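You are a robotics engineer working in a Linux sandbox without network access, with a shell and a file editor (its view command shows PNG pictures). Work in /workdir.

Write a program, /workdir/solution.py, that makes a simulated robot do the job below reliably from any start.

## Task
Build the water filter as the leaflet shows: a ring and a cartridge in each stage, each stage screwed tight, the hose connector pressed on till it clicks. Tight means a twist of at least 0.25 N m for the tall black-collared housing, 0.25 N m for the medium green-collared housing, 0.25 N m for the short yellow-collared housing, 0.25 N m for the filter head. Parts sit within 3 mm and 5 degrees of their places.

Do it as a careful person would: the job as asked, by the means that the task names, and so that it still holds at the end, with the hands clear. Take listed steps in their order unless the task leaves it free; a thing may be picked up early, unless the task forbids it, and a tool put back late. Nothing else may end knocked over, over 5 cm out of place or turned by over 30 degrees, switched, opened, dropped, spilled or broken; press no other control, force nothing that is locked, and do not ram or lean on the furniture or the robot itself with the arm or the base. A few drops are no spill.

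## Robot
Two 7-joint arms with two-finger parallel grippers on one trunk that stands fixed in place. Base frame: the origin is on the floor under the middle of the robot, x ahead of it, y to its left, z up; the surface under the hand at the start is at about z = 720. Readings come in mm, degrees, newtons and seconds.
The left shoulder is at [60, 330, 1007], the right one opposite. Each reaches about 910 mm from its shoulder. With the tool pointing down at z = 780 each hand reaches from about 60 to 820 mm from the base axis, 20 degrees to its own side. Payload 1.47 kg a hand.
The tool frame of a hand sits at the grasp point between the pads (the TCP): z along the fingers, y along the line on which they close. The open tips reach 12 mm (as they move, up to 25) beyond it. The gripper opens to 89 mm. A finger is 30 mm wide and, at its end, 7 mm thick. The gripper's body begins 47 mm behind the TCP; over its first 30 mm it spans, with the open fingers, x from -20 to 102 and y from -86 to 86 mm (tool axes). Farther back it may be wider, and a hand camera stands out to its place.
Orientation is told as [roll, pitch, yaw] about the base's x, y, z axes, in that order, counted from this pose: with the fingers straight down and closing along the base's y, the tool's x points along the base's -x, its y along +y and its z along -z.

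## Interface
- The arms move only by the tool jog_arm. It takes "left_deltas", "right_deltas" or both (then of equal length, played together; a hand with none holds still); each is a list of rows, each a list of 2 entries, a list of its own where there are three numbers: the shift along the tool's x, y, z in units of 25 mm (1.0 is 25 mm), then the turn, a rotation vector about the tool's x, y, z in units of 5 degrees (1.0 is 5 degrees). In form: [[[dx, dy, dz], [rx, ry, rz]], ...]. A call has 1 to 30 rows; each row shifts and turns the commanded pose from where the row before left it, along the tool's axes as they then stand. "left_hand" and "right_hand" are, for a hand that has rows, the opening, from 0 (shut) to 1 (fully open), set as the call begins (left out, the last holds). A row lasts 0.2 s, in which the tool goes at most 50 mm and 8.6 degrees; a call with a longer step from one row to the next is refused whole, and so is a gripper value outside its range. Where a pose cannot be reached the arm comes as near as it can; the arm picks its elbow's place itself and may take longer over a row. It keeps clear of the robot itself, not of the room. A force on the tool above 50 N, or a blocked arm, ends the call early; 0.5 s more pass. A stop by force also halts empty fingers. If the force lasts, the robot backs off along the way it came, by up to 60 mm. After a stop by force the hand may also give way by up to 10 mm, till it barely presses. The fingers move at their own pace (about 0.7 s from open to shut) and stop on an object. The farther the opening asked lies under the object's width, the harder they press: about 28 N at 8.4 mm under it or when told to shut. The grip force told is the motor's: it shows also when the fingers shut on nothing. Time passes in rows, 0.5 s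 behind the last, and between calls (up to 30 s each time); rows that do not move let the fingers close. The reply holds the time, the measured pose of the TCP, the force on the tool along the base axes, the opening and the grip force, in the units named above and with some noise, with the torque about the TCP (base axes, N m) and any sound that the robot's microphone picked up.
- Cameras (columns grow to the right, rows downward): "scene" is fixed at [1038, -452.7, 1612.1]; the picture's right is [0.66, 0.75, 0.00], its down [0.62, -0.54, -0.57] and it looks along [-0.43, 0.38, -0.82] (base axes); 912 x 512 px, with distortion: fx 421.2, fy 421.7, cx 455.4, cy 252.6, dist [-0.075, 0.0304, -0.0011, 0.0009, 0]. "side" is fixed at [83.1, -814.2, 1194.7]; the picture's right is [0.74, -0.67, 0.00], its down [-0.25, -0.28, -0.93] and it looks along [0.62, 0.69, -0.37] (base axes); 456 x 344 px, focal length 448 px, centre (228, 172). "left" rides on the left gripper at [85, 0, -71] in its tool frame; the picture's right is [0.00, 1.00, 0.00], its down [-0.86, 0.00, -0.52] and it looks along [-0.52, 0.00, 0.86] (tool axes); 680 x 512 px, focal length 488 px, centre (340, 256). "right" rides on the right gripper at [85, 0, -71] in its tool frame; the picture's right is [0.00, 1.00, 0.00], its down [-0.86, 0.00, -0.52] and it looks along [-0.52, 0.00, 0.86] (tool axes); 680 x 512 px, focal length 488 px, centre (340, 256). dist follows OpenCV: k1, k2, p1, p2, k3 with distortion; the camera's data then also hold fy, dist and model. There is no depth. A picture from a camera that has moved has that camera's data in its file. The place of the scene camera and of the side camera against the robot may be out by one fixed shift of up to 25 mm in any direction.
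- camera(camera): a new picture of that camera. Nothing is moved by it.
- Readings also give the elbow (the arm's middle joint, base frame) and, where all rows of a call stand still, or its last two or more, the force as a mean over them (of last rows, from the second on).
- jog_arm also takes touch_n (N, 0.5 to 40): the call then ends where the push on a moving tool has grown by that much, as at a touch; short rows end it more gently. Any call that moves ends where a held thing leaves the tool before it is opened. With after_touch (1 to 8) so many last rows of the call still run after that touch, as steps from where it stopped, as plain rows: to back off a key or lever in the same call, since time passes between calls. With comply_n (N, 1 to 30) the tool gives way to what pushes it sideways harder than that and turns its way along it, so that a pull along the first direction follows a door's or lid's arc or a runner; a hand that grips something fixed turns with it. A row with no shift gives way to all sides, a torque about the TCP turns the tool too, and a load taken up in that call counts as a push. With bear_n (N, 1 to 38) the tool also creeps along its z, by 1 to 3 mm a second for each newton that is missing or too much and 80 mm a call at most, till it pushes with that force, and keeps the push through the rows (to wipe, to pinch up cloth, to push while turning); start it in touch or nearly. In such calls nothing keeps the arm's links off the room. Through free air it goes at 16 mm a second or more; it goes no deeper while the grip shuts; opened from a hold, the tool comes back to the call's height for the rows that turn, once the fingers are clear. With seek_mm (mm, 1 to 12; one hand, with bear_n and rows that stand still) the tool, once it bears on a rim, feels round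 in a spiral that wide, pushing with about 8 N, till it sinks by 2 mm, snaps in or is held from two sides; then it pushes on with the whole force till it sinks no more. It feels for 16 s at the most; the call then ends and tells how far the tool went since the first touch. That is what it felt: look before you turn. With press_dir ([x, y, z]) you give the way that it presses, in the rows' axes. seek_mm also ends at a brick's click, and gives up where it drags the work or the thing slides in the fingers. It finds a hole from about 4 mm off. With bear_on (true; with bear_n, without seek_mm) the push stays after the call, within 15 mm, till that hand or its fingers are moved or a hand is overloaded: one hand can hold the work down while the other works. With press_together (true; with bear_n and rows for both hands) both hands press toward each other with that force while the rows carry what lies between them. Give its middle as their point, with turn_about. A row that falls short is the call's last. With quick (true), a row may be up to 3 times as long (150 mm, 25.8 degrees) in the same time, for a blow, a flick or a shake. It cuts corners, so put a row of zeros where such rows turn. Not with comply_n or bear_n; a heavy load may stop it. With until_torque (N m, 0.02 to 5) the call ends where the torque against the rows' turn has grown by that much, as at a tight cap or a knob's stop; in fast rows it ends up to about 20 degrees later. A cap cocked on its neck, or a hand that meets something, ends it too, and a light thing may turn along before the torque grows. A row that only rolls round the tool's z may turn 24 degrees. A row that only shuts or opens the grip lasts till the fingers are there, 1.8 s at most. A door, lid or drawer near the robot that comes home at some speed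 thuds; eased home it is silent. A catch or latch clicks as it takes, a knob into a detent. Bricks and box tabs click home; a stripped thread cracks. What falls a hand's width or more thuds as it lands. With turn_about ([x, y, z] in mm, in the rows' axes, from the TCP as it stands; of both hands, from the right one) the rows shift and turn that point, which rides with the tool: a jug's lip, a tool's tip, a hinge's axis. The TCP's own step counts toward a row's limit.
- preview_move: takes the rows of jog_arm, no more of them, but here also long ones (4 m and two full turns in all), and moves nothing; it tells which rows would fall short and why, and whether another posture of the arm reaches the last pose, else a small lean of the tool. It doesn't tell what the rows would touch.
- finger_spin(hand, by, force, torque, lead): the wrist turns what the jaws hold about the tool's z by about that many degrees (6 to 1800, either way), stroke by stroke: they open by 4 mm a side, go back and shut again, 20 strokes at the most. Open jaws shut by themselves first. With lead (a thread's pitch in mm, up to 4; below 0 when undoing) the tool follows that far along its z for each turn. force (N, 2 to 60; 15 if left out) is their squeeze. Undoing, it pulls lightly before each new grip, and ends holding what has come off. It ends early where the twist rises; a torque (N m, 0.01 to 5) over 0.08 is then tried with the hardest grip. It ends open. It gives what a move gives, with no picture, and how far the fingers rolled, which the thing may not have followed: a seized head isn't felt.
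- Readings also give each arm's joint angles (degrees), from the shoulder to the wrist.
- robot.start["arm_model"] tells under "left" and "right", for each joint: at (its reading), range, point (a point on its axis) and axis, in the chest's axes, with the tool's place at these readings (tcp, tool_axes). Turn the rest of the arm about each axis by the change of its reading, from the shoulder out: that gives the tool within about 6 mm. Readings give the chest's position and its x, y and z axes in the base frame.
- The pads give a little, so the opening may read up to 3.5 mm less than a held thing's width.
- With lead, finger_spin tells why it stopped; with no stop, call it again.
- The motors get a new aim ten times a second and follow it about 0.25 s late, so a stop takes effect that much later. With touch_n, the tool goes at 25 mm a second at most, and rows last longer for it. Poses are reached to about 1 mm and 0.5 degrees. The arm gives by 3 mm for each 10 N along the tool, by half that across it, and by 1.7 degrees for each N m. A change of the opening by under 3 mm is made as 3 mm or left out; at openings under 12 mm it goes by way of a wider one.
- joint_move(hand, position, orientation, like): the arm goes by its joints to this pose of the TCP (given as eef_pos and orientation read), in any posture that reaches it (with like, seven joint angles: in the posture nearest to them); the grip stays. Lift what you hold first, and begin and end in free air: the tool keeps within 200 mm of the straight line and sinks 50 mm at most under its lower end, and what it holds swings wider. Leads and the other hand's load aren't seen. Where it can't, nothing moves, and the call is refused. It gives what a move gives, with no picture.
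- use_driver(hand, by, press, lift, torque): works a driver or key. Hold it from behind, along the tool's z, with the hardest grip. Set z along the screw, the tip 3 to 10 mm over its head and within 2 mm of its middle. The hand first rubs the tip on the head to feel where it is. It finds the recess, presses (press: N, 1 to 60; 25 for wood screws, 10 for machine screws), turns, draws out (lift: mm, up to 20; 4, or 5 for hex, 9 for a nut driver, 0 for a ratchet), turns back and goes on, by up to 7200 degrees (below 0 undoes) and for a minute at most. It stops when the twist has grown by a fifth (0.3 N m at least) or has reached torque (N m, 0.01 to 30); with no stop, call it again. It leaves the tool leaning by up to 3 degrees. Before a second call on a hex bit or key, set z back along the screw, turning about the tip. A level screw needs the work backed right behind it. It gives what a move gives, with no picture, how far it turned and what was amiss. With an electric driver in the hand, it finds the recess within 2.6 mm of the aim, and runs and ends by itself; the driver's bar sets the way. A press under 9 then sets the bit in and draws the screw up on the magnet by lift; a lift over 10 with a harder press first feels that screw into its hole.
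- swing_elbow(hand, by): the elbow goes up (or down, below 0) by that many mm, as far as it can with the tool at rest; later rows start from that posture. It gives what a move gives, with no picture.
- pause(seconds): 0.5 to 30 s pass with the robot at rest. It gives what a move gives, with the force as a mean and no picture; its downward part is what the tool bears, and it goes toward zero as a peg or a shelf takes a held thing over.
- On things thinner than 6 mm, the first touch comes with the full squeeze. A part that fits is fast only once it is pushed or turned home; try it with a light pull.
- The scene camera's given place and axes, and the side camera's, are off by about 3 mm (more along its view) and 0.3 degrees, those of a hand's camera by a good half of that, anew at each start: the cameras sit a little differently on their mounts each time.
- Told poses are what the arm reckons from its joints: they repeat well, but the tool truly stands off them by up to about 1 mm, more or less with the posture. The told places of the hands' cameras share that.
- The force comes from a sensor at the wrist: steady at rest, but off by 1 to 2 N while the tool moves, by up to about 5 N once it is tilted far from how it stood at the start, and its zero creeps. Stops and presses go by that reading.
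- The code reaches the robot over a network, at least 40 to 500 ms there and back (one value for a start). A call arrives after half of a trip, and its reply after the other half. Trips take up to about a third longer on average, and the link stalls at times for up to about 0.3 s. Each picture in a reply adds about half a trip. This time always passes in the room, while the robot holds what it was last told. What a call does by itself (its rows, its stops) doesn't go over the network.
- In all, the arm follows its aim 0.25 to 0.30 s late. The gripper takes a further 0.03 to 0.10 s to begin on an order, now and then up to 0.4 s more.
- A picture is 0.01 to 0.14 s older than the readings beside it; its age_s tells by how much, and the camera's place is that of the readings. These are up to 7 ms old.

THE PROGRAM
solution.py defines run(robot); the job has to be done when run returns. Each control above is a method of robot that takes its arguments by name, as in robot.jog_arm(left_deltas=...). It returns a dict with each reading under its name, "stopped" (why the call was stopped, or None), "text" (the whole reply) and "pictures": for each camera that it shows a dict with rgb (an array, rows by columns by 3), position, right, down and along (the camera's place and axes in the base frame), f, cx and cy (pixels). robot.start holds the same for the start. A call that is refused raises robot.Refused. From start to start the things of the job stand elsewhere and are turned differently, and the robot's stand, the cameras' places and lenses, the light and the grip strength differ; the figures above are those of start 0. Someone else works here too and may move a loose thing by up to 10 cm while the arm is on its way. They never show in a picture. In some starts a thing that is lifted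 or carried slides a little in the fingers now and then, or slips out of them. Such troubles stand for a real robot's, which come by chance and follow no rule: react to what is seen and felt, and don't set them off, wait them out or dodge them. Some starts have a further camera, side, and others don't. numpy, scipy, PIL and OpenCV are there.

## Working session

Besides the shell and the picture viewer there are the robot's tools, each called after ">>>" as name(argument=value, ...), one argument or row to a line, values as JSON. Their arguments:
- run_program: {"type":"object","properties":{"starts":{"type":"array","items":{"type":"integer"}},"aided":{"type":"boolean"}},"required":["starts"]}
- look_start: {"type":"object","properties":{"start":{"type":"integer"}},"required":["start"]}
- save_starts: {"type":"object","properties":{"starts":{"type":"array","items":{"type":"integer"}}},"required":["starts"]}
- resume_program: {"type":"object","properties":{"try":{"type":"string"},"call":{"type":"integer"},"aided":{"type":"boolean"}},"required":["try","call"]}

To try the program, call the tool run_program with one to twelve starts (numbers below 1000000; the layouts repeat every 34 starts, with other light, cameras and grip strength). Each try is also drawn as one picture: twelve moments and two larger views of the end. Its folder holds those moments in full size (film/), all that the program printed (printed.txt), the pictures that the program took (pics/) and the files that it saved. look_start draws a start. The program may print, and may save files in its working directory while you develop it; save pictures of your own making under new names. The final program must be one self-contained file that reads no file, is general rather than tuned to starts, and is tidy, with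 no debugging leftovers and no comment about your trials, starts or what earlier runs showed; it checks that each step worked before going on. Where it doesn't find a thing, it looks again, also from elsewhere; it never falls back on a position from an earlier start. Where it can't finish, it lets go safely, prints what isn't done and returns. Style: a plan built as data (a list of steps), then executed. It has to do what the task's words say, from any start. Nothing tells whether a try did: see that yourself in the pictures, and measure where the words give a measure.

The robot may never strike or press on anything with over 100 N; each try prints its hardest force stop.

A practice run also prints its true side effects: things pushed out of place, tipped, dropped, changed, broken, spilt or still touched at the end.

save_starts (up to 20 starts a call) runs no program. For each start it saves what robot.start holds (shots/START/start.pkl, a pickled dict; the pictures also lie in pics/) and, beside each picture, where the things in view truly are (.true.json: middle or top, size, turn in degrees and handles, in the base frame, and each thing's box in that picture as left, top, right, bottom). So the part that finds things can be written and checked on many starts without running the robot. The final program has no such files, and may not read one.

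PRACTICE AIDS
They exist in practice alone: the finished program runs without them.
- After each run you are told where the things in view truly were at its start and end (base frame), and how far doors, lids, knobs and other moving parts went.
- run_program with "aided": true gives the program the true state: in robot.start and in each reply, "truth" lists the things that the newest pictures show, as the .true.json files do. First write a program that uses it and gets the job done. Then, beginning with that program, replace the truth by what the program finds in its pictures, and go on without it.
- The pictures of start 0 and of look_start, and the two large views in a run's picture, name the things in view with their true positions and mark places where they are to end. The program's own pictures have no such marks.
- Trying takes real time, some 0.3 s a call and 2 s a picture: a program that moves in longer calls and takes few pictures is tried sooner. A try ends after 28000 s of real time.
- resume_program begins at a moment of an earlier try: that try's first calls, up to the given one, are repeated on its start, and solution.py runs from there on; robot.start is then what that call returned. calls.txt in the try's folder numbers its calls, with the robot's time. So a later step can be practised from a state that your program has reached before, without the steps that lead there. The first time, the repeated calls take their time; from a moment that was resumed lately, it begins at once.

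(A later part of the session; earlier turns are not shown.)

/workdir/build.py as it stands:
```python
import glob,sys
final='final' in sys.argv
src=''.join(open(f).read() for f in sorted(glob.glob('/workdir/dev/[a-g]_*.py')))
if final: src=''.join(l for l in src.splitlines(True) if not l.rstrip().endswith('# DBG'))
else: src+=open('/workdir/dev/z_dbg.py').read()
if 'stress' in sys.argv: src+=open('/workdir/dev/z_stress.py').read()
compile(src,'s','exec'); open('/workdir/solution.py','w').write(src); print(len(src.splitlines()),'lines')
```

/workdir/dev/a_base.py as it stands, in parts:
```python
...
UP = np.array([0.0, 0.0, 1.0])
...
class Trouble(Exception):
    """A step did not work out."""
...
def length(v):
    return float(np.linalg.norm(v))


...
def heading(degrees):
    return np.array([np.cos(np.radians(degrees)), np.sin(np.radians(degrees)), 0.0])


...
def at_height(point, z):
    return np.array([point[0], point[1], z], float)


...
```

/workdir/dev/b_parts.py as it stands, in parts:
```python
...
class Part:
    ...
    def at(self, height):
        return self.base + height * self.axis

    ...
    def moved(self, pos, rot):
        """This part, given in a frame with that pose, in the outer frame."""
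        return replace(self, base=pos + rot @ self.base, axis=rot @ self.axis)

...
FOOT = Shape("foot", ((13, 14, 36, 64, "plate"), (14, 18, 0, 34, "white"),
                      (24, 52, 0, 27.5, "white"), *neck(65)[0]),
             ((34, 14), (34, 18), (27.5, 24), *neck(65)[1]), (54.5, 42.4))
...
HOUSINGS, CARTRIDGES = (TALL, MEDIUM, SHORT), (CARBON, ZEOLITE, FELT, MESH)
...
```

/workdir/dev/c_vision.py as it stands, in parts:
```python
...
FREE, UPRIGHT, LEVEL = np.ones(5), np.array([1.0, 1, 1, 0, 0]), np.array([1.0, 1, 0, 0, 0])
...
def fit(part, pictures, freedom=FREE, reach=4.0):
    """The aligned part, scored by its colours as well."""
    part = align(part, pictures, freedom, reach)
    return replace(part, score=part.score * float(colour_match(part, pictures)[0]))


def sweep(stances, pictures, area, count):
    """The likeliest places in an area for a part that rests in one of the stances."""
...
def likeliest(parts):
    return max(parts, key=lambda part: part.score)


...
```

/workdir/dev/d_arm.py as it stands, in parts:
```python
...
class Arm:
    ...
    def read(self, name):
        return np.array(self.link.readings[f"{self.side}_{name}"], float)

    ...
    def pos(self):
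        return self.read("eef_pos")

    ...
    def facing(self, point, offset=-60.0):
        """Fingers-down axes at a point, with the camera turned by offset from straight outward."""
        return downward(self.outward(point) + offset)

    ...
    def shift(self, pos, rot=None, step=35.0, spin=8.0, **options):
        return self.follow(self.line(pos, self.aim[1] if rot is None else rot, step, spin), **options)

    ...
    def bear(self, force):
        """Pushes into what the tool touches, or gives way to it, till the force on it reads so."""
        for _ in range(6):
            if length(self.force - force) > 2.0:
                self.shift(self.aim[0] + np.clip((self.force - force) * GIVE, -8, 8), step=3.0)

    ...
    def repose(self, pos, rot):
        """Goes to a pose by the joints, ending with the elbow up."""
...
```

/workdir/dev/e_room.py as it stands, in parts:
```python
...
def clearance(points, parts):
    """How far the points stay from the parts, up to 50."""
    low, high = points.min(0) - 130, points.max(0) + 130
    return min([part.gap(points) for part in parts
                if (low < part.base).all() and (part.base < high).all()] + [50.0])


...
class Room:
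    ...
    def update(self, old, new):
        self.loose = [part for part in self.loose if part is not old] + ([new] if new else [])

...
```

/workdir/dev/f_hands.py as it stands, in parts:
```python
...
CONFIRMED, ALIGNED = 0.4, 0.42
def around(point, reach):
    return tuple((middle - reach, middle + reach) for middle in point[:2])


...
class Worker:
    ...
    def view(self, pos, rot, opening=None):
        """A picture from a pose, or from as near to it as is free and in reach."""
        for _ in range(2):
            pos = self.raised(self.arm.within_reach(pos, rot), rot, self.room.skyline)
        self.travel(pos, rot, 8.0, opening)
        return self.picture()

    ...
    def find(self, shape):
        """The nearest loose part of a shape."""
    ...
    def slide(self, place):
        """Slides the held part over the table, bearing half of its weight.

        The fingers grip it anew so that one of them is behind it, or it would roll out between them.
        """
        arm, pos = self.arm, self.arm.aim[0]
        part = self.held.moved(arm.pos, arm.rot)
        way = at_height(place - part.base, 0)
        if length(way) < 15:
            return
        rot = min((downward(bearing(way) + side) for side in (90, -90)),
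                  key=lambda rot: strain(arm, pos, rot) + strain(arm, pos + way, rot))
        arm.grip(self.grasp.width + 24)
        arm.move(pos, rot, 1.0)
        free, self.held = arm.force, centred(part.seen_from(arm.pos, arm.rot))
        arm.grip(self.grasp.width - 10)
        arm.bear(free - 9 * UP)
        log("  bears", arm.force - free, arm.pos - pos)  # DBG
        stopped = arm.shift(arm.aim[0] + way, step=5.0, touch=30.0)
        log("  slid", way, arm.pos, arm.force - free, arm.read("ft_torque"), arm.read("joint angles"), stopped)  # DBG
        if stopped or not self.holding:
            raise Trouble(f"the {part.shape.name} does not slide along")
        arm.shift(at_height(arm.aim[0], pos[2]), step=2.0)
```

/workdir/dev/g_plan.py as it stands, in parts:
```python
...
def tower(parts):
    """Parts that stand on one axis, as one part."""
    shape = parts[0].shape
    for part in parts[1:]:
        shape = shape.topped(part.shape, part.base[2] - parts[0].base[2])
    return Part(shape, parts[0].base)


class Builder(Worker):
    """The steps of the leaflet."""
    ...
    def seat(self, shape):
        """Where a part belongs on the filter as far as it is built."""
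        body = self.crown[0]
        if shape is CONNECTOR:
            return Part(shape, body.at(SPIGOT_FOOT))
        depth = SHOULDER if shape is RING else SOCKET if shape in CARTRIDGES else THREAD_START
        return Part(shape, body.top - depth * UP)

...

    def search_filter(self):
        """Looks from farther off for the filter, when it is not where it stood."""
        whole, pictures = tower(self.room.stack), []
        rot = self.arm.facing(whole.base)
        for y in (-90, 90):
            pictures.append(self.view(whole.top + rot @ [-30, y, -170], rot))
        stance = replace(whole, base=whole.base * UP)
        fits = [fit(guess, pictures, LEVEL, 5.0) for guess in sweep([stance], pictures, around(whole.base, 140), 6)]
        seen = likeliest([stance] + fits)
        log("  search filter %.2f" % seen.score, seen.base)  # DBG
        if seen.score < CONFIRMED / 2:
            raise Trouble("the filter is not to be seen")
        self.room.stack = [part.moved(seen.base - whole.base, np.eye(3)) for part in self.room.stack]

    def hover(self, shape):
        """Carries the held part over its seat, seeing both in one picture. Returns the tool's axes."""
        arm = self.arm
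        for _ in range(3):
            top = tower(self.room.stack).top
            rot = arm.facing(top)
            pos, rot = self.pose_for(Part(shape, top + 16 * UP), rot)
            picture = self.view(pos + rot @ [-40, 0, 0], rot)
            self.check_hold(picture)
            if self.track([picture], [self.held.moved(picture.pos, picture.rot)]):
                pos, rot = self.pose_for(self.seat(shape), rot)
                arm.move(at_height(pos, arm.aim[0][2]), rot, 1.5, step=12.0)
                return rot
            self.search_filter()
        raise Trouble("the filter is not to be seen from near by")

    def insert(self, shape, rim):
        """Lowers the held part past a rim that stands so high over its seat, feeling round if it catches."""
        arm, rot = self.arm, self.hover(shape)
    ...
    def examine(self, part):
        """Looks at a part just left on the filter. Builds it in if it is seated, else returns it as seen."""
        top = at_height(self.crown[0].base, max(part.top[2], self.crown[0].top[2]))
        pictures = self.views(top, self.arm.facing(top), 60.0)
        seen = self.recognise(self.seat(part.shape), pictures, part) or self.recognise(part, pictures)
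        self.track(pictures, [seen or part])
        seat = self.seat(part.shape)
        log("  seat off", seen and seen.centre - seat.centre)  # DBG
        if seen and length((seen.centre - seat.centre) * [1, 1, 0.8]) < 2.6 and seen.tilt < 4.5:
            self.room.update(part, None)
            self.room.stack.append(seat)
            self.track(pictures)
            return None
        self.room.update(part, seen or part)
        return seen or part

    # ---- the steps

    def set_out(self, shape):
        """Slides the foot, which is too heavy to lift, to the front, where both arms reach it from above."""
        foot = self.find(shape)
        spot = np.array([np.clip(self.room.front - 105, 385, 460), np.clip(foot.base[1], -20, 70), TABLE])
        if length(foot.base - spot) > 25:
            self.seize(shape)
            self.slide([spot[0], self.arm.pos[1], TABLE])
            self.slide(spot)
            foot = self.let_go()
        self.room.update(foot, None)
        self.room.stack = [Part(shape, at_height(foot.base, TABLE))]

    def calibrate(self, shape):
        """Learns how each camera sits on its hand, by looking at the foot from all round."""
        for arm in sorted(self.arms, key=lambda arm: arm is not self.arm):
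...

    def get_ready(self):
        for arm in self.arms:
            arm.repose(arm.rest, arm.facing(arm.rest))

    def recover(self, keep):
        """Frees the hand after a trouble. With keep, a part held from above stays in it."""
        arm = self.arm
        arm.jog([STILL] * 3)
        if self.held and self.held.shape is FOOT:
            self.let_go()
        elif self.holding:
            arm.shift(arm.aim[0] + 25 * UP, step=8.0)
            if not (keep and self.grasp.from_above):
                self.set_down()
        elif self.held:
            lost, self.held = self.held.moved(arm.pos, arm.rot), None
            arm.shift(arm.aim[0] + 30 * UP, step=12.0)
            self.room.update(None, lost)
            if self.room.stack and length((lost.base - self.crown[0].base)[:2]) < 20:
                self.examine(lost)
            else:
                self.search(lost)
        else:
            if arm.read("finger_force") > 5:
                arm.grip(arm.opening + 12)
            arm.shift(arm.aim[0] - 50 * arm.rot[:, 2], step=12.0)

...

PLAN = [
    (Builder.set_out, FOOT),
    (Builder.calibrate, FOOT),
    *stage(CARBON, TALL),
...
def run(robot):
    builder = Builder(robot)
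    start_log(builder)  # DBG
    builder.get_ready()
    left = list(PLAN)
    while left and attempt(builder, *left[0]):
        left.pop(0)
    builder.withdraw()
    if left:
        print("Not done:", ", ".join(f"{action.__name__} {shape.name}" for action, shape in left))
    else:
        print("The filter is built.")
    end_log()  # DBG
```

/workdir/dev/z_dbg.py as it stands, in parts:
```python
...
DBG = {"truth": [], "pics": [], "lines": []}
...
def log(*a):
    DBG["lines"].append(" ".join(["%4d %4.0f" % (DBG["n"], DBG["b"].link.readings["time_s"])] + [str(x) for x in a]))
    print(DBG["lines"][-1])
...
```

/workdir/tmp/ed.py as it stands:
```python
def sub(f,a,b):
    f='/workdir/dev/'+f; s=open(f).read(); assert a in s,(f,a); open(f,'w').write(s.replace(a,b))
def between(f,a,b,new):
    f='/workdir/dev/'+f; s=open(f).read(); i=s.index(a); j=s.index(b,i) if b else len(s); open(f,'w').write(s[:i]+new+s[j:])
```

```bash
cd /workdir; cat dev/d_arm.py
```

```text
# -------------------------------------------------------------------- arms

FULL_OPENING = 89.0
WRIST_TO_TCP, NEAR_REACH, FAR_REACH = 247.0, 305.0, 715.0
STILL = [[0.0, 0.0, 0.0], [0.0, 0.0, 0.0]]
GIVE = np.array([0.18, 0.18, 0.42])


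def tip_reach(opening):
    """How far the finger tips stand beyond the TCP at this opening."""
    return float(np.sqrt(55.0 ** 2 - ((opening - 18.0) / 2) ** 2) - 30.0)


class Link:
    """The robot, with its latest readings and what it has heard."""

    def __init__(self, robot):
        self.robot = robot
        self.readings = robot.start
        self.heard = ""

    def call(self, control, **arguments):
        try:
            self.readings = getattr(self.robot, control)(**arguments)
        except self.robot.Refused as refusal:
            raise Trouble(f"{control} was refused: {refusal}") from refusal
        self.heard += str(self.readings.get("heard") or "")
        return self.readings


class Chain:
    """Kinematics of one arm, for choosing poses that it can reach."""

    def __init__(self, start, side):
        model = start["arm_model"][side]
        origin, axes = np.array(start["chest position"]), np.array(start["chest axes"])
        self.zero = np.array(model["at"], float)
        self.low, self.high = np.array(model["range"], float).T
        self.points = np.array(model["point"]) @ axes + origin
        self.axes = unit(np.array(model["axis"]) @ axes)
        self.tcp = np.array(model["tcp"]) @ axes + origin
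        self.tool = (np.array(model["tool_axes"]) @ axes).T
        self.shoulder = self.points[0]

    def forward(self, joints):
        """The tool's place and axes, and their change per radian of each joint."""
        steps = Rotation.from_rotvec(self.axes * (joints - self.zero)[:, None], degrees=True)
        rot, shift, points, axes = np.eye(3), np.zeros(3), [], []
        for step, point, axis in zip(steps.as_matrix(), self.points, self.axes):
            points.append(rot @ point + shift)
            axes.append(rot @ axis)
            rot = rot @ step
            shift = points[-1] - rot @ point
        tcp = rot @ self.tcp + shift
        return tcp, rot @ self.tool, np.hstack([np.cross(axes, tcp - points) / 300, axes]).T

    def follow(self, joints, pos, rot):
        """Joint angles near the given ones for a pose, the last one unwrapped; or None."""
        joints = np.array(joints, float)
        low, high = self.low[:6] + [5, 5, 5, 30, 5, 5], self.high[:6] - 5
        for _ in range(40):
            tcp, tool, jacobian = self.forward(joints)
            error = np.r_[(pos - tcp) / 300, np.radians(rotvec(rot @ tool.T))]
            if length(error) < 0.003:
                return joints
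            step = np.degrees(jacobian.T @ np.linalg.solve(
                jacobian @ jacobian.T + 1e-3 * np.eye(6), error))
            joints += step * min(1.0, 20 / np.abs(step).max())
            joints[:6] = np.clip(joints[:6], low, high)
        return None

    def posture(self, pos, rot):
        """Joint angles for a pose with the elbow up and room at the wrist; or None."""
        wrist = pos - WRIST_TO_TCP * rot[:, 2] - self.shoulder
        if not NEAR_REACH + 20 < length(wrist) < FAR_REACH + 45:
            return None
        joints = np.array([bearing(wrist) * np.sign(self.axes[0, 2]), 20, 0, 100, 0, 60, 0], float)
        tool = self.forward(joints)[1]
        joints = self.follow(joints, pos, swing(tool[:, 2], rot[:, 2]) @ tool)
        if joints is None:
            return None
        joints[6] += self.roll_sign * rotvec(self.forward(joints)[1].T @ rot)[2]
        joints[6] = (joints[6] + 180) % 360 - 180
        return joints if abs(joints[6]) < self.high[6] - 8 else None

    @property
    def roll_sign(self):
        return np.sign(self.axes[6] @ self.tool[:, 2])


class Arm:
    """One arm: its readings and its moves."""

    def __init__(self, link, side):
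        self.link, self.side = link, side
        self.sign = 1 if side == "left" else -1
        self.chain = Chain(link.robot.start, side)
        self.camera_error = np.zeros(6)
        self.rest = np.array([370.0, 400.0 * self.sign, 1020.0])
        self.aim = self.pos, self.rot

    def read(self, name):
        return np.array(self.link.readings[f"{self.side}_{name}"], float)

    @property
    def pos(self):
        return self.read("eef_pos")

    @property
    def rot(self):
        told = Rotation.from_euler("xyz", self.read("orientation"), degrees=True)
        return told.as_matrix() @ FINGERS_DOWN

    @property
    def opening(self):
        return float(self.read("width"))

    @property
    def force(self):
        return self.read("contact_force")

    @property
    def twist(self):
        """The torque against a clockwise turn, seen from above."""
        return float(self.read("ft_torque")[2])

    def outward(self, point):
        """The bearing of a point from the shoulder."""
        return bearing(point - self.chain.shoulder)

    def facing(self, point, offset=-60.0):
        """Fingers-down axes at a point, with the camera turned by offset from straight outward."""
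        return downward(self.outward(point) + offset)

    def within_reach(self, pos, rot):
        """The place, moved toward the shoulder or away from it till it is reached with these axes."""
        wrist = pos - WRIST_TO_TCP * rot[:, 2] - self.chain.shoulder
        limits = np.sqrt(np.maximum(np.square([NEAR_REACH, FAR_REACH]) - wrist[2] ** 2, 0))
        out = length(wrist[:2])
        return pos + (np.clip(out, *limits) - out) * heading(bearing(wrist))

    def jog(self, rows, opening=None, **options):
        if opening is not None:
            options[f"{self.side}_hand"] = float(np.clip(opening / FULL_OPENING, 0, 1))
        reply = self.link.call("jog_arm", **{f"{self.side}_deltas": rows}, **options)
        if reply["stopped"] or "out of reach" in reply["text"]:
            self.aim = self.pos, self.rot
            return reply
        pos, rot = self.aim
        for shift, twist in np.array(rows):
            pos, rot = pos + 25 * rot @ shift, rot @ turn(twist, 5 * length(twist))
        self.aim = pos, rot
        return reply

    def grip(self, opening):
        self.jog([STILL] * 3, opening)

    def line(self, pos, rot, step, spin):
        """Poses along a straight line, rolling the way round that the wrist has room for."""
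        pos0, rot0 = self.aim
        lean = rotvec(swing(rot0[:, 2], rot[:, 2]))
        roll = rotvec((turn(lean, length(lean)) @ rot0).T @ rot)[2]

        def poses(count):
            return [(pos0 + (pos - pos0) * t, turn(lean, length(lean) * t) @ rot0 @ turn(UP, roll * t))
                    for t in np.linspace(0, 1, count + 1)[1:]]

        if abs(roll) + length(lean) > 10:
            joints = self.read("joint angles")
            for pose in poses(6):
                reached = self.chain.follow(joints, *pose)
                joints = joints if reached is None else reached
            if abs(joints[6]) > 178:
                roll -= 360 * np.sign(joints[6]) * self.chain.roll_sign
        turning = np.hypot(roll, length(lean))
        return poses(int(np.ceil(max(length(pos - pos0) / step, turning / spin, 1))))

    def can_follow(self, poses):
        """Whether the joints have room for a path from the present posture."""
        joints = self.read("joint angles")
        for pose in poses:
            joints = self.chain.follow(joints, *pose)
            if joints is None or abs(joints[6]) > 166:
                return False
        return True

    def follow(self, poses, opening=None, touch=None):
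        """Takes the commanded pose through the poses. Returns whether a touch ended that."""
        rows = [[(r0.T @ (p1 - p0) / 25).tolist(), (rotvec(r0.T @ r1) / 5).tolist()]
                for (p0, r0), (p1, r1) in zip([self.aim] + poses, poses)] + [STILL] * 2
        options = {"touch_n": touch} if touch else {}
        for first in range(0, len(rows), 30):
            stopped = self.jog(rows[first:first + 30], opening, **options)["stopped"]
            if stopped and touch:
                self.jog([STILL] * 3)
                return True
            if stopped:
                raise Trouble(f"the {self.side} arm was stopped: {stopped}")
        return False

    def shift(self, pos, rot=None, step=35.0, spin=8.0, **options):
        return self.follow(self.line(pos, self.aim[1] if rot is None else rot, step, spin), **options)

    def reach(self, pos, rot, within=3.0):
        """Corrects what is left of a move, to within so many mm and degrees."""
        for tries_left in (2, 1, 0):
            miss = max(length(self.pos - pos), length(rotvec(self.rot.T @ rot)))
            if miss > within and tries_left:
                self.aim = self.pos, self.rot
                self.shift(pos, rot)
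        if miss > max(within, 3.0):
            raise Trouble(f"the {self.side} arm fell short of {np.round(pos)}")

    def move(self, pos, rot, within=3.0, **options):
        """Goes straight through free air to a pose."""
        self.shift(pos, rot, **options)
        self.reach(pos, rot, within)

    def bear(self, force):
        """Pushes into what the tool touches, or gives way to it, till the force on it reads so."""
        for _ in range(6):
            if length(self.force - force) > 2.0:
                self.shift(self.aim[0] + np.clip((self.force - force) * GIVE, -8, 8), step=3.0)

    def wrist_room(self, way):
        """How far the hand can roll clockwise (way 1) or back (way -1)."""
        return 168 - way * self.chain.roll_sign * self.read("joint angles")[6]

    def roll(self, degrees, step, pitch=0.0, press=0.0, **options):
        """Rolls the hand clockwise along a thread, while it is commanded deeper by press."""
        count = int(np.ceil(abs(degrees) / step))
        rows = [[[0.0, 0.0, pitch * degrees / 360 / count / 25], [0.0, 0.0, degrees / count / 5]]] * count
        into, out = ([[0.0, 0.0, way * press / 25], [0.0, 0.0, 0.0]] for way in (1, -1))
        return self.jog([into] + rows + [out] if press else rows + [STILL] * 2, **options)["stopped"]

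    def repose(self, pos, rot):
        """Goes to a pose by the joints, ending with the elbow up."""
        joints = self.chain.posture(pos, rot)
        if joints is None:
            raise Trouble(f"the {self.side} arm cannot reach {np.round(pos)}")
        told = Rotation.from_matrix(rot @ FINGERS_DOWN).as_euler("xyz", degrees=True)
        self.link.call("joint_move", hand=self.side, position=pos.tolist(),
                       orientation=told.tolist(), like=joints.tolist())
        self.aim = pos, rot
```

```bash
cd /workdir; cat dev/c_vision.py
```

```text
# ------------------------------------------------------------------ vision

CAMERA_MOUNT = np.array([85.0, 0.0, -71.0])
# Ranges of hue, saturation and brightness, the last as a share of the picture's bright level.
COLOURS = {
    "white": ((-60, 300), (0.0, 0.3), (0.33, 9.0)),
    "plate": ((-60, 300), (0.0, 0.2), (0.33, 9.0)),
    "black": ((-60, 300), (0.0, 1.0), (0.0, 0.245)),
    "grey": ((-60, 300), (0.0, 0.33), (0.15, 0.8)),
    "steel": ((-60, 300), (0.0, 0.45), (0.22, 0.7)),
    "moss": ((42, 170), (0.05, 0.45), (0.16, 0.55)),
    "ochre": ((30, 58), (0.42, 1.0), (0.15, 0.8)),
    "yellow": ((35, 85), (0.55, 1.0), (0.15, 9.0)),
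    "green": ((98, 170), (0.2, 1.0), (0.16, 0.8)),
    "blue": ((195, 245), (0.45, 1.0), (0.1, 9.0)),
    "orange": ((10, 32), (0.66, 1.0), (0.2, 9.0)),
    "red": ((-15, 11), (0.5, 1.0), (0.2, 9.0)),
}
FREE, UPRIGHT, LEVEL = np.ones(5), np.array([1.0, 1, 1, 0, 0]), np.array([1.0, 1, 0, 0, 0])
UNSHIFTED = np.zeros((1, 3))


def blur(image, sigma):
    return cv2.GaussianBlur(image, (0, 0), sigma)


def sample(image, pixels):
    return cv2.remap(image, np.asarray(pixels, np.float32), None, cv2.INTER_LINEAR)


def doubled(normals):
    """Unit vectors at twice the angle, which are the same for opposite normals."""
    x, y = normals.T
    return np.stack([x * x - y * y, 2 * x * y], -1)


def thinned(items, count):
    return items[::int(np.ceil(len(items) / count))]


def finger_boxes(opening):
    """Boxes round the two fingers in the tool frame, each as its lowest and highest corner."""
    tip, inner = tip_reach(opening), opening / 2
    return [np.sort([[-width, side * inner, -50], [width, side * (inner + thickness), tip - back]], 0)
            for side in (-1, 1) for width, thickness, back in ((15, 8, 0), (16, 14, 20))]


class Picture:
    """A picture of a hand camera, with the hand's pose at that moment."""

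    def __init__(self, data, pos, rot, opening, error):
        self.data, self.pos, self.rot, self.opening = data, pos, rot, opening
        self.middle = np.array([data["cx"], data["cy"]]) - 0.5
        self.masks = {}
        self.mount(error)

    def mount(self, error):
        """Places the camera, given how far it is shifted and turned on the hand."""
        self.eye = self.pos + self.rot @ (CAMERA_MOUNT + error[:3])
        axes = np.array([self.data[name] for name in ("right", "down", "along")])
        self.axes = axes @ turn(self.rot @ error[3:], length(error[3:])).T

    @cached_property
    def edges(self):
        """How much of an edge each pixel is, whatever its contrast, as a doubled normal."""
        image = blur(np.sqrt(self.data["rgb"] + np.float32(6)), 0.8)
        gx, gy = cv2.Sobel(image, -1, 1, 0) / 8, cv2.Sobel(image, -1, 0, 1) / 8
        xx, yy, xy = (gx * gx).sum(2), (gy * gy).sum(2), (gx * gy).sum(2)
        size = np.sqrt(xx + yy) + 1e-4
        strength = 2 * np.tanh(size / (blur(size, 3) + 0.12) / 2)
        return np.dstack([xx - yy, 2 * xy]) * (strength / size ** 2)[..., None]

    @cached_property
    def soft_edges(self):
        return blur(self.edges, 1.6)

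    @cached_property
    def hsv(self):
        image = blur(self.data["rgb"].astype(np.float32), 0.8)
        hsv = cv2.cvtColor(image / np.percentile(image[::8, ::8].max(2), 90), cv2.COLOR_RGB2HSV)
        hsv[..., 0] = (hsv[..., 0] + 60) % 360 - 60
        return hsv

    def mask(self, colour, lit, margin=0):
        """Where the picture has that colour, or has it within so many pixels.

        A side that is turned up to the light (lit) may be brighter.
        """
        if (colour, lit, margin) not in self.masks:
            low, high = np.transpose(COLOURS[colour])
            mask = cv2.inRange(self.hsv, low, high * [1, 1, 1.7 if lit else 1]) // 255
            self.masks[colour, lit, margin] = cv2.dilate(mask, np.ones((2 * margin + 1,) * 2))
        return self.masks[colour, lit, margin]

    def project(self, points):
        rays = (points - self.eye) @ self.axes.T
        return self.middle + self.data["f"] * rays[..., :2] / np.maximum(rays[..., 2:], 1)

    def read(self, image, points, shifts):
        """The image's values at the points, for each shift of them."""
        rays = (np.float32(self.axes @ (points - self.eye).T)[:, None]
                + np.float32(self.axes @ shifts.T)[..., None])
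        columns, rows = rays[:2] * (self.data["f"] / rays[2]) + np.float32(self.middle)[:, None, None]
        return cv2.remap(image, columns, rows, cv2.INTER_NEAREST)

    def frames(self, points, margin=0.985):
        return (np.abs(self.project(points) / self.middle - 1) < margin).all(-1)

    def visible(self, part, local, others=()):
        """Which of a part's own points are in the frame with nothing known in front of them."""
        points = part.outside(local)
        shown = self.frames(points) & ~part.shape.hides(local, part.inside(self.eye))
        for other in others:
            shown &= ~other.shape.hides(other.inside(points), other.inside(self.eye))
        start, eye = (points - self.pos) @ self.rot, (self.eye - self.pos) @ self.rot
        for box in finger_boxes(self.opening):
            ends = (box[:, None] - start) / (eye - start + 1e-6)
            shown &= np.maximum(ends.min(0).max(1), 0) > ends.max(0).min(1)
        return shown

    def outline(self, part, others=()):
        """Evenly spread visible edge points of a part, and the edges' normals in the picture."""
        local, directions = part.shape.outline(part.inside(self.eye))
        shown = self.visible(part, local, others)
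        points, directions = part.outside(local[shown]), directions[shown] @ part.frame.T
        pixels = self.project(points)
        along = self.project(points + directions) - pixels
        kept = np.sort(np.unique(pixels // 3 @ [1, 1000], return_index=True)[1])
        return points[kept], unit(along[kept])[:, ::-1] * [1, -1]


class EdgeFit:
    """A part's edges in some pictures, and how well they fit as the part is nudged.

    A nudge is a shift along x, y and z, and a lean about the part's two cross axes.
    """

    STEP = 0.5

    def __init__(self, part, pictures, reach, others):
        self.part, self.pivot = part, part.at(0.7 * part.shape.height)
        self.lean = 2 / np.hypot(part.shape.height, part.shape.radius)
        self.scale = max(p.data["f"] / length(part.centre - p.eye) for p in pictures)
        count = int((1.5 * reach * self.scale + 3) / self.STEP)
        self.offsets = np.arange(-count, count + 1) * self.STEP
        slopes, profiles = [np.zeros((0, 5))], [np.zeros((0, len(self.offsets)), np.float32)]
        for picture in pictures:
            points, normals = picture.outline(part, others)
            if len(points) < 10:
                continue
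            pixels = picture.project(points)
            leans = [np.cross(axis, points - self.pivot) * self.lean for axis in part.frame.T[:2]]
            slopes.append(np.column_stack([((picture.project(points + move) - pixels) * normals).sum(1)
                                           for move in (*np.eye(3), *leans)]))
            edges = sample(picture.edges, pixels[:, None] + self.offsets[:, None] * normals[:, None])
            profiles.append(np.float32((edges * doubled(normals)[:, None]).sum(2)))
        self.slopes, self.profiles = np.vstack(slopes), np.vstack(profiles)

    def strengths(self, nudges, sigma=0.01):
        profiles = cv2.GaussianBlur(self.profiles, (0, 1), sigma / self.STEP)
        places = (nudges @ self.slopes.T - self.offsets[0]) / self.STEP + 0.5
        places = np.clip(places.astype(int), 0, len(self.offsets) - 1)
        return profiles[np.arange(len(profiles)), places].sum(1) / (len(profiles) + 40)

    def climb(self, nudge, freedom):
        """The nearest best nudge: each point is drawn to the edge beside it."""
        pulls, slopes = np.maximum(self.profiles, 0) ** 3, self.slopes * freedom
        for _ in range(6):
            gaps = self.offsets - (self.slopes @ nudge)[:, None]
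            weights = pulls * np.exp(-0.5 * (gaps / 1.3) ** 2)
            stiffness = (slopes.T * weights.sum(1)) @ slopes + 2 * np.eye(5)
            nudge = nudge + 1.5 * np.linalg.solve(stiffness, slopes.T @ (weights * gaps).sum(1))
        return nudge

    def best(self, freedom, reach):
        nudge, random = np.zeros(5), np.random.default_rng(0)
        while reach > 0.4:
            trials = nudge + np.vstack([np.zeros(5), random.normal(size=(400, 5)) * freedom * reach / 2])
            nudge = trials[self.strengths(trials, 0.2 * reach * self.scale).argmax()]
            reach /= 2
        nudge = self.climb(nudge, freedom)
        lean = np.degrees(self.part.frame[:, :2] @ nudge[3:] * self.lean)
        rot = turn(lean, length(lean))
        return Part(self.part.shape, self.pivot + nudge[:3] + rot @ (self.part.base - self.pivot),
                    rot @ self.part.axis, float(self.strengths(nudge[None])[0]))


def colour_match(part, pictures, shifts=UNSHIFTED, others=()):
    """For each shift of the part, how well its colours agree with the pictures: 0.2 to 1."""
    points, normals, colours = part.shape.skin
    hits = {colour: [np.tile([0, 1], (len(shifts), 1))] for colour in COLOURS.keys() & set(colours)}
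    for picture in pictures:
        facing = (unit(part.inside(picture.eye) - points) * normals).sum(1) > 0.3
        shown = facing & picture.visible(part, points, others)
        for colour in hits.keys() & set(colours[shown]):
            chosen = part.outside(thinned(points[shown & (colours == colour)], 20))
            hits[colour].append(picture.read(picture.mask(colour, part.lying), chosen, shifts))
    shares = np.array([np.hstack(hit).mean(1) for hit in hits.values()])
    return 0.2 + 0.4 * (shares.min(0) + shares.mean(0))


def edge_match(part, pictures, shifts):
    """For each shift of the part, roughly how well its edges agree with the pictures."""
    total, count = np.zeros(len(shifts)), 40
    for picture in pictures:
        points, normals = picture.outline(part)
        if len(points) > 20:
            chosen = thinned(np.arange(len(points)), 90)
            edges = picture.read(picture.soft_edges, points[chosen], shifts).reshape(len(shifts), -1)
            total += edges @ np.float32(doubled(normals[chosen]).ravel()) * len(points) / len(chosen)
            count += len(points)
    return total / count


def align(part, pictures, freedom=FREE, reach=4.0, others=()):
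    """The part, moved by up to about reach till its edges lie on those in the pictures."""
    for span in (reach, reach / 2, 0.4):
        edges = EdgeFit(part, pictures, span, others)
        if not len(edges.slopes):
            return replace(part, score=0.0)
        part = edges.best(freedom, span)
    return part


def fit(part, pictures, freedom=FREE, reach=4.0):
    """The aligned part, scored by its colours as well."""
    part = align(part, pictures, freedom, reach)
    return replace(part, score=part.score * float(colour_match(part, pictures)[0]))


def sweep(stances, pictures, area, count):
    """The likeliest places in an area for a part that rests in one of the stances."""
    step, tile, shape = 3.0, 24, stances[0].shape
    grid = np.stack(np.meshgrid(*(np.arange(*ends, step) for ends in area), [0], indexing="ij"), -1)[:, :, 0]
    scores = np.zeros((len(stances), *grid.shape[:2]))
    for i, j in product(range(0, grid.shape[0], tile), range(0, grid.shape[1], tile)):
        window = np.s_[i:i + tile, j:j + tile]
        middle = grid[window].mean((0, 1))
        shifts, centre = (grid[window] - middle).reshape(-1, 3), middle + stances[0].centre
        views = [p for p in pictures if p.frames(centre, 1.1)]
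        if not any(p.read(p.mask(shape.colour, stances[0].lying, 24), centre[None], shifts).any() for p in views):
            continue
        for stance, score in zip(stances, scores):
            part = replace(stance, base=stance.base + middle)
            match = edge_match(part, views, shifts) * colour_match(part, views, shifts)
            score[window] = match.reshape(score[window].shape)
    best = scores.max(0)
    peaks = np.argwhere((best == maximum_filter(best, 5)) & (best > 0.08))
    for i, j in peaks[np.argsort(-best[tuple(peaks.T)])[:count]]:
        stance = stances[scores[:, i, j].argmax()]
        yield replace(stance, base=stance.base + grid[i, j], score=best[i, j])


def resting_tilts(shape):
    """The tilts at which a toppled shape comes to rest by itself."""
    if shape in CARTRIDGES:
        return (90,)
    return {FOOT: (), RING: (), HEAD: (90, 132, 180)}.get(shape, (90, 180))


def stances(shape, toppled):
    """The ways in which a shape may rest: upright, or toppled. A ring may lean on something."""
    rises = {FOOT: [0], RING: [3, 10, 17]}.get(shape, [5])
    axes = [UP]
    if toppled and shape is RING:
        axes = [turn(heading(yaw), tilt) @ UP for tilt, yaw in product((30, 55, 80), range(0, 360, 30))]
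    elif toppled:
        yaws = range(180 if shape in CARTRIDGES else 0, 360, 18)
        axes = [turn(heading(yaw), tilt) @ UP for tilt in resting_tilts(shape)
                for yaw in (yaws if tilt < 180 else [0])]
    return [resting(shape, axis, TABLE + rise) for axis, rise in product(axes, rises)]


def doubted(part, mirages):
    """The part, scored lower if it leans oddly, or if it was looked for there and was not there."""
    odd = min(abs(part.tilt - tilt) for tilt in (0, *resting_tilts(part.shape))) > 15
    misses = sum(other.shape is part.shape and length(other.centre - part.centre) < 25 for other in mirages)
    return replace(part, score=part.score * 0.75 ** odd * 0.7 ** misses)


def leanings(part):
    """The part, and the part leaning well over to each side."""
    axes = [turn(heading(yaw), 22) @ part.axis for yaw in range(0, 360, 60)]
    return [part] + [Part(part.shape, part.top - axis * part.shape.height, axis) for axis in axes]


def likeliest(parts):
    return max(parts, key=lambda part: part.score)


def assign(shapes, guesses):
    """The best choice among the guesses of one part for each shape, each at its own place."""
    places = []
    for part in sorted(guesses, key=lambda part: -part.score):
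        place = next((place for place in places if length(part.centre - place[0].centre) < 24), None)
        if place is None:
            places.append([part])
        else:
            place.append(part)
    options = [[next((part for part in place if part.shape is shape), None) for place in places]
               for shape in shapes]
    scores = [[part.score if part else 0 for part in row] for row in options]
    return [options[i][j] for i, j in zip(*linear_sum_assignment(scores, maximize=True)) if options[i][j]]


def identify(shapes, pictures, area, taken=(), mirages=()):
    """The parts of the given shapes that the pictures show in an area, away from those taken."""
    guesses, found = [], []
    for toppled in (False, True):
        sure = [part.shape for part in found if part.score > 0.5]
        for shape in dict.fromkeys(shapes):
            kin = next((family for family in (HOUSINGS, CARTRIDGES) if shape in family), [shape])
            if any(sure.count(other) < shapes.count(other) for other in kin) and stances(shape, toppled):
                count = 6 + 2 * shapes.count(shape) + sum(other.shape is shape for other in taken)
                fits = [fit(guess, pictures, FREE, 6.0)
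                        for guess in sweep(stances(shape, toppled), pictures, area, count)]
                fits = [part for part in fits if all(other.gap(part.centre[None]) > 6 * (other.shape is not FOOT)
                                                     for other in taken)]
                fits.sort(key=lambda part: -part.score)
                fits += [likeliest(fit(guess, pictures) for guess in leanings(part))
                         for part in fits[:2] if part.tilt > 5]
                guesses += [doubted(part, mirages) for part in fits]
        found = assign(shapes, [part for part in guesses if part.score > 0.22 and -14 < part.lowest - TABLE < 28])
    return found


def mount_error(foot, pictures):
    """How a camera sits on its hand, from pictures of the standing foot taken from many sides."""
    error, spread = np.zeros(6), np.array([1.8] * 3 + [0.3] * 3 + [50] * 2)
    for reach in (5.0, 1.5):
        rows, misses = [np.diag(1 / spread)], [-np.r_[error, 0, 0] / spread]
        for picture in pictures:
            seen = align(align(foot, [picture], LEVEL, reach), [picture], UPRIGHT, 1.0)
            ray = seen.top - picture.eye
            weight = (np.eye(3) - 0.85 * np.outer(unit(ray), unit(ray))) / 0.15 * (seen.score > 0.35)
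            turns = np.cross(picture.rot.T, ray).T * np.radians(1)
            rows.append(weight @ np.hstack([picture.rot, turns, -np.eye(3)[:, :2]]))
            misses.append(weight @ (foot.top - seen.top))
        rows, misses = np.vstack(rows), np.concatenate(misses)
        change = np.linalg.lstsq(rows, misses, rcond=None)[0]
        error, foot = error + change[:6], replace(foot, base=foot.base + [*change[6:], 0])
        for picture in pictures:
            picture.mount(error)
    if np.abs(rows @ change - misses).max() > 6 or sum(row.any() for row in rows[8::3]) < 4:
        raise Trouble("the pictures of the foot do not agree")
    return error
```

```bash
cd /workdir; cp -r dev dev_025; cat > tmp/e.py <<'EOF'
exec(open('/workdir/tmp/ed.py').read())
import inspect
print(inspect.signature(sub), inspect.signature(between))
EOF
python3 tmp/e.py; cat tmp/ed.py; cat tmp/s.sh; cat tmp/mock.py | head -120
```

```text
(f, a, b) (f, a, b, new)
def sub(f,a,b):
    f='/workdir/dev/'+f; s=open(f).read(); assert a in s,(f,a); open(f,'w').write(s.replace(a,b))
def between(f,a,b,new):
    f='/workdir/dev/'+f; s=open(f).read(); i=s.index(a); j=s.index(b,i) if b else len(s); open(f,'w').write(s[:i]+new+s[j:])
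#!/bin/bash
# s.sh RUN : troubles of each try
for d in /workdir/runs/$1_*; do echo "== $(basename $d)"; grep -v "^ *[0-9]* *[0-9]* *! .*{'stops so far" $d/printed.txt | grep -E "^[a-zA-Z]|search|survey|narrowing|eased|held thing| short [0-9.]*$|heard" | grep -v "survey 14 of 14\|'heard': 'snap'" | cut -c1-${2:-170}; done
"""kinematic stand-in: checks logic, row limits, reach, clearance. usage: mock.py S..."""
import sys,glob,json,pickle,time,io,contextlib,traceback,numpy as np
src=''.join(open(f).read() for f in sorted(glob.glob('/workdir/dev/[a-g]_*.py')))+open('/workdir/dev/z_dbg.py').read()
exec(compile(src,'SRC','exec'),globals())
def tpart(t):
    sh=NAMES[t['name']]; a=turn(UP,t['yaw'])@turn([1,0,0],t['tilt'])@UP; c=np.array(t['centre'],float)
    if t['tilt']==0: c[2]=t['foot_top_z'][0]+sh.height/2
    return Part(sh,c-a*sh.height/2,a,0.8)
class Mock:
    class Refused(Exception): pass
    def __init__(m,s):
        m.start=S=pickle.load(open(f'/workdir/shots/{s}/start.pkl','rb')); T={}
        for f in glob.glob(f'/workdir/shots/{s}/pics/*.true.json'):
            j=json.load(open(f)); j=j if isinstance(j,list) else j['things']
            for t in j:
                if t['name'] in NAMES: T[t['name'],tuple(t['centre'])]=t
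        m.parts=[tpart(t) for t in T.values()]; m.r={k:v for k,v in S.items() if k!='pictures'}; m.r.update(stopped=None,text='')
        m.ch={h:Chain(S,h) for h in('left','right')}; m.pose={}; m.turned=0; m.calls=0; m.notes=[]; m.z0=None
    def put(m,h,pos,rot,j):
        m.pose[h]=pos,rot; m.r[h+'_eef_pos']=pos.copy(); m.r[h+'_orientation']=Rotation.from_matrix(rot@FINGERS_DOWN).as_euler('xyz',degrees=True); m.r[h+'_joint angles']=j
    def joint_move(m,hand,position,orientation,like):
        m.put(hand,np.array(position),Rotation.from_euler('xyz',orientation,degrees=True).as_matrix()@FINGERS_DOWN,np.array(like)); m.r['time_s']+=4; return dict(m.r)
    def camera(m,camera):
        m.r['time_s']+=.5; return {'pictures':{camera:dict(m.start['pictures'][camera])}}
    def jog_arm(m,**k):
        h='left' if 'left_deltas' in k else 'right'; rows=np.array(k[h+'_deltas'],float); assert 1<=len(rows)<=30,len(rows)
        b=DBG['b']; m.r['stopped']=None; fr=sys._getframe(); names=[]
        while fr: names.append(fr.f_code.co_name); fr=fr.f_back
        scr='screw' in names
        if h+'_hand' in k:
            w=k[h+'_hand']*89
            if ("pinch" in names or "slide" in names) and w<m.r[h+'_width']: w+=10
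            if scr and w==0: w=b.room.stack[-1].shape.hold[1]; m.z0=m.pose[h][0][2]
            else: m.z0=None
            m.r[h+'_width']=w
        pos,rot=m.pose[h]; j=m.r[h+'_joint angles']
        if not scr: m.turned=0
        for sh,tw in rows:
            assert length(sh)<=2.0001,sh; pure=length(tw[:2])<1e-6
            assert length(tw)*5<=(24 if pure else 8.6),tw
            pos,rot=pos+25*rot@sh,rot@turn(tw,5*length(tw)); m.r['time_s']+=.2
            if length(sh)+length(tw)>0:
                j2=m.ch[h].follow(j,pos,rot)
                if j2 is None or abs(j2[6])>178: m.notes.append('reach %s %s z%s j%s %s %s'%(h,pos.round(),rot[:,2].round(1),j.round(),j2 is not None,[n for n in names[4:7]]))
                if j2 is not None: j=j2
                if b.room and not scr and ('travel' in names or 'hover' in names and 'travel' not in names):
                    cl=np.vstack(hand_points(round(m.r[h+'_width'])))[::3]@rot.T+pos
                    if b.room.gap(cl)<1 or cl[:,2].min()<722: m.notes.append('near %.0f %s %s'%(b.room.gap(cl),pos.round(),names[3:8]))
            if scr and m.z0:
                m.turned+=tw[2]*5
                if 'until_torque' in k and m.turned>1080: m.r['stopped']='torque'; m.turned=1080; break
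        m.r[h+'_ft_torque']=[0,0,max(m.turned-1080,0)*.1 if m.z0 else 0]
        f=0
        if scr and m.z0 and 'tighten' in names: f=(m.z0-pos[2])/.42
        if 'press' in names and 'fetch' not in names and b.held: f=max(b.seat(CONNECTOR).base[2]+3-b.held.moved(pos,rot).base[2],0)/.42
        m.r['heard']='snap' if f>25 else None
        m.r[h+'_contact_force']=[0,0,f]
        m.put(h,pos,rot,j); m.r['time_s']+=.7; m.calls+=1
        return dict(m.r)
def align(part,*a,**k): return replace(part,score=0.8)
def fit(part,*a,**k): return replace(part,score=0.8)
def identify(shapes,*a): return [p for p in M.parts if p.shape in shapes]
def mount_error(*a): return np.zeros(6)
def colour_match(*a,**k): return [0.9]
def end_log(): pass
for s in [int(a) for a in sys.argv[1:] if a!='v']:
    M=Mock(s); out=io.StringIO(); t0=time.time()
    with contextlib.redirect_stdout(out):
        try: run(M)
        except Exception: print(traceback.format_exc()[-900:])
    L=out.getvalue().splitlines()
    print(s,'t %.0f calls %d cpu %.0f'%(M.r['time_s'],M.calls,time.time()-t0),'side:',[l.split()[4:10:5] for l in L if 'grasp' in l and ' side ' in l].__len__(),'|',*[l[:150] for l in L if not l[:4].strip().isdigit()][:14],sep=' ')
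    for n in M.notes[:3]: print('    ',len(M.notes),n)
    if 'v' in sys.argv: print('\n'.join(l[:170] for l in L if 'grasp' in l and ' side ' in l or 'set down' in l))
```

```bash
cd /workdir; cat > tmp/e.py <<'EOF'
exec(open('/workdir/tmp/ed.py').read())
between('g_plan.py','    def search_filter(self):','    def hover(self','''    def search_filter(self):
        """Looks for the filter from farther off and from several sides, when it is not where it stood."""
        room, whole = self.room, tower(self.room.stack)
        stance = replace(whole, base=whole.base * UP)
        for offset, y in product((-60, 20, -140), (-100, 100)):
            rot = self.arm.facing(whole.base, offset)
            pictures = [self.view(whole.top + rot @ [45, y, -170], rot)]
            fits = [fit(guess, pictures, LEVEL, 5.0) for guess in sweep([stance], pictures, around(whole.base, 140), 6)]
            seen = likeliest([stance] + [part for part in fits if clearance(part.at(30)[None], room.loose) > 10])
            log("  search filter %.2f" % seen.score, seen.base, [round(part.score, 2) for part in fits])  # DBG
            if seen.score > CONFIRMED:
                room.stack = [part.moved(seen.base - whole.base, np.eye(3)) for part in room.stack]
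                return
        raise Trouble("the filter is not to be seen")

''')
sub('g_plan.py','''                self.search_filter()
                raise Trouble(f"the {shape.name} has moved")
''','''                self.search_filter()
                self.room.update(None, self.room.stack.pop())
                self.set_out(shape)
                raise Trouble(f"the {shape.name} had been moved")
''')
sub('g_plan.py','''        if seen and length((seen.centre - seat.centre) * [1, 1, 0.8]) < 2.6 and seen.tilt < 4.5:
''','''        play = 4.0 if part.shape in CARTRIDGES else 2.6
        if seen and length((seen.centre - seat.centre) * [1, 1, 0.8]) < play and seen.tilt < 4.5:
''')
between('f_hands.py','''        arm.bear(free - 9 * UP)
''','''        arm.shift(at_height(arm.aim[0], pos[2]), step=2.0)''','''        for stop in np.linspace(pos, pos + way, int(length(way) / 70) + 2)[1:]:
            arm.bear(free - 8 * UP)
            stopped = arm.shift(at_height(stop, arm.aim[0][2]), step=5.0, touch=30.0)
            log("  slid", stop, arm.pos, arm.force - free, arm.read("ft_torque"), stopped)  # DBG
            if stopped or not self.holding:
                raise Trouble(f"the {part.shape.name} does not slide along")
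''')
EOF
python3 tmp/e.py; grep -n "def set_out" -A28 dev/g_plan.py
```

```text
108:    def set_out(self, shape):
109-        """Slides the foot, which is too heavy to lift, to the front, where both arms reach it from above."""
110-        foot = self.find(shape)
111-        spot = np.array([np.clip(self.room.front - 105, 385, 460), np.clip(foot.base[1], -20, 70), TABLE])
112-        if length(foot.base - spot) > 25:
113-            self.seize(shape)
114-            self.slide([spot[0], self.arm.pos[1], TABLE])
115-            self.slide(spot)
116-            foot = self.let_go()
117-        self.room.update(foot, None)
118-        self.room.stack = [Part(shape, at_height(foot.base, TABLE))]
119-
120-    def calibrate(self, shape):
121-        """Learns how each camera sits on its hand, by looking at the foot from all round."""
122-        for arm in sorted(self.arms, key=lambda arm: arm is not self.arm):
123-            self.use(arm)
124-            foot = self.room.stack[0]
125-            pictures = [self.view(foot.top + height * UP, arm.facing(foot.top, offset), FULL_OPENING)
126-                        for offset, height in ((-40, 60), (-110, 140), (175, 60), (105, 140), (35, 60))]
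127-            if not self.track(pictures[-1:]):
128-                self.search_filter()
129-                self.room.update(None, self.room.stack.pop())
130-                self.set_out(shape)
131-                raise Trouble(f"the {shape.name} had been moved")
132-            arm.camera_error = mount_error(self.room.stack[0], pictures)
133-            log("  camera", arm.camera_error)  # DBG
134-            self.track(pictures)
135-
136-    def settle_ring(self):
```

```bash
cd /workdir; cat > tmp/e.py <<'EOF'
exec(open('/workdir/tmp/ed.py').read())
sub('g_plan.py','''                self.room.update(None, self.room.stack.pop())
                self.set_out(shape)
                raise Trouble(f"the {shape.name} had been moved")
''','''                self.room.update(None, self.room.stack.pop())
                raise Trouble(f"the {shape.name} has moved")
''')
sub('g_plan.py','''        """Learns how each camera sits on its hand, by looking at the foot from all round."""
''','''        """Learns how each camera sits on its hand, by looking at the foot from all round."""
        if not self.room.stack:
            self.set_out(shape)
''')
sub('g_plan.py','''    # ---- the steps

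''','''    # ---- the steps

    def look_for(self, shape):
        """Brings both arms to their sides, elbows up, and looks over the table."""
        for arm in self.arms:
            arm.repose(arm.rest, arm.facing(arm.rest))
        self.find(shape)

''')
between('g_plan.py','    def get_ready(self):','    def recover(self','')
sub('g_plan.py','''    builder.get_ready()
''','')
sub('g_plan.py','''PLAN = [
''','''PLAN = [
    (Builder.look_for, FOOT),
''')
EOF
python3 tmp/e.py
cat > dev/z_search.py <<'EOF'
import random
_hover, _down, TESTED = Builder.hover, Builder.look_down_on, set()
def _test_search(self, tag):
    rnd = DBG.setdefault("rnd", random.Random(int(self.link.robot.start["left_eef_pos"][0] * 10)))
    key = tag, len(self.room.stack)
    if key in TESTED: return
    TESTED.add(key)
    if rnd.random() > 0.3: return
    top = tower(self.room.stack).top
    self.view(top + 170 * UP, self.arm.facing(top))
    stack, d = self.room.stack, rnd.uniform(40, 100) * heading(rnd.uniform(0, 360))
    self.room.stack = [p.moved(d, np.eye(3)) for p in stack]
    try:
        self.search_filter()
        log("  search TEST", key, d, "err", self.room.stack[0].base - stack[0].base)
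    except Trouble as t:
        log("  search TEST", key, d, "FAILED", t)
    self.room.stack = stack
def _h(self, shape):
    _test_search(self, "h")
    return _hover(self, shape)
def _d(self, part):
    _test_search(self, "d")
    return _down(self, part)
Builder.hover, Builder.look_down_on = _h, _d
EOF
sed -i "s#^compile#if 'search' in sys.argv: src+=open('/workdir/dev/z_search.py').read()\ncompile#" build.py
export OMP_NUM_THREADS=1 OPENBLAS_NUM_THREADS=1
(python3 tmp/mock.py 0 1 2 3 4 5 6 7 8 9 10 11 12 13 14 15 16 > tmp/m1.txt &  python3 tmp/mock.py 17 18 19 20 21 22 23 24 25 26 27 28 29 30 31 32 33 > tmp/m2.txt; wait); cat tmp/m1.txt tmp/m2.txt | cut -c1-200
```

```text
0 t 1207 calls 471 cpu 14 side: 3 | The filter is built.
1 t 1263 calls 492 cpu 14 side: 3 | The filter is built.
2 t 1223 calls 472 cpu 15 side: 3 | The filter is built.
3 t 1206 calls 471 cpu 12 side: 2 | The filter is built.
4 t 1332 calls 521 cpu 22 side: 6 | The filter is built.
5 t 1298 calls 505 cpu 16 side: 4 | The filter is built.
6 t 1144 calls 444 cpu 7 side: 0 | The filter is built.
7 t 1266 calls 495 cpu 15 side: 4 | The filter is built.
8 t 1280 calls 494 cpu 12 side: 3 | The filter is built.
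9 t 1235 calls 472 cpu 12 side: 2 | The filter is built.
10 t 1255 calls 486 cpu 19 side: 5 | The filter is built.
     16 reach left [721.   9. 799.] z[ 0.  -0.1 -1. ] j[ 17.  68.  19.  41. -13.  68. 129.] False ['follow', 'shift', 'move']
     16 reach left [721.   9. 799.] z[ 0. -0. -1.] j[ 17.  68.  19.  41. -13.  68. 129.] False ['follow', 'shift', 'move']
     16 reach left [721.   9. 801.] z[ 0. -0. -1.] j[ 17.  68.  19.  41. -13.  68. 129.] False ['follow', 'shift', 'bear']
11 t 1245 calls 485 cpu 15 side: 4 | The filter is built.
12 t 1224 calls 482 cpu 13 side: 3 | The filter is built.
13 t 1293 calls 508 cpu 18 side: 5 | The filter is built.
14 t 1241 calls 484 cpu 15 side: 4 | The filter is built.
15 t 1252 calls 485 cpu 15 side: 4 | The filter is built.
16 t 1110 calls 432 cpu 6 side: 0 | The filter is built.
17 t 1269 calls 497 cpu 19 side: 4 | The filter is built.
18 t 1352 calls 525 cpu 25 side: 7 | The filter is built.
19 t 1253 calls 484 cpu 13 side: 3 | The filter is built.
20 t 1267 calls 486 cpu 17 side: 4 | The filter is built.
21 t 1258 calls 485 cpu 20 side: 4 | The filter is built.
22 t 1198 calls 459 cpu 15 side: 2 | The filter is built.
23 t 1194 calls 459 cpu 14 side: 2 | The filter is built.
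24 t 1286 calls 497 cpu 17 side: 5 | The filter is built.
25 t 1299 calls 508 cpu 19 side: 5 | The filter is built.
26 t 1254 calls 487 cpu 17 side: 4 | The filter is built.
27 t 1256 calls 487 cpu 17 side: 4 | The filter is built.
28 t 1227 calls 483 cpu 13 side: 3 | The filter is built.
29 t 1329 calls 522 cpu 21 side: 6 | The filter is built.
30 t 1304 calls 510 cpu 20 side: 6 | The filter is built.
31 t 1353 calls 521 cpu 15 side: 5 | The filter is built.
32 t 1104 calls 432 cpu 6 side: 0 | The filter is built.
33 t 1229 calls 482 cpu 12 side: 3 | The filter is built.
```

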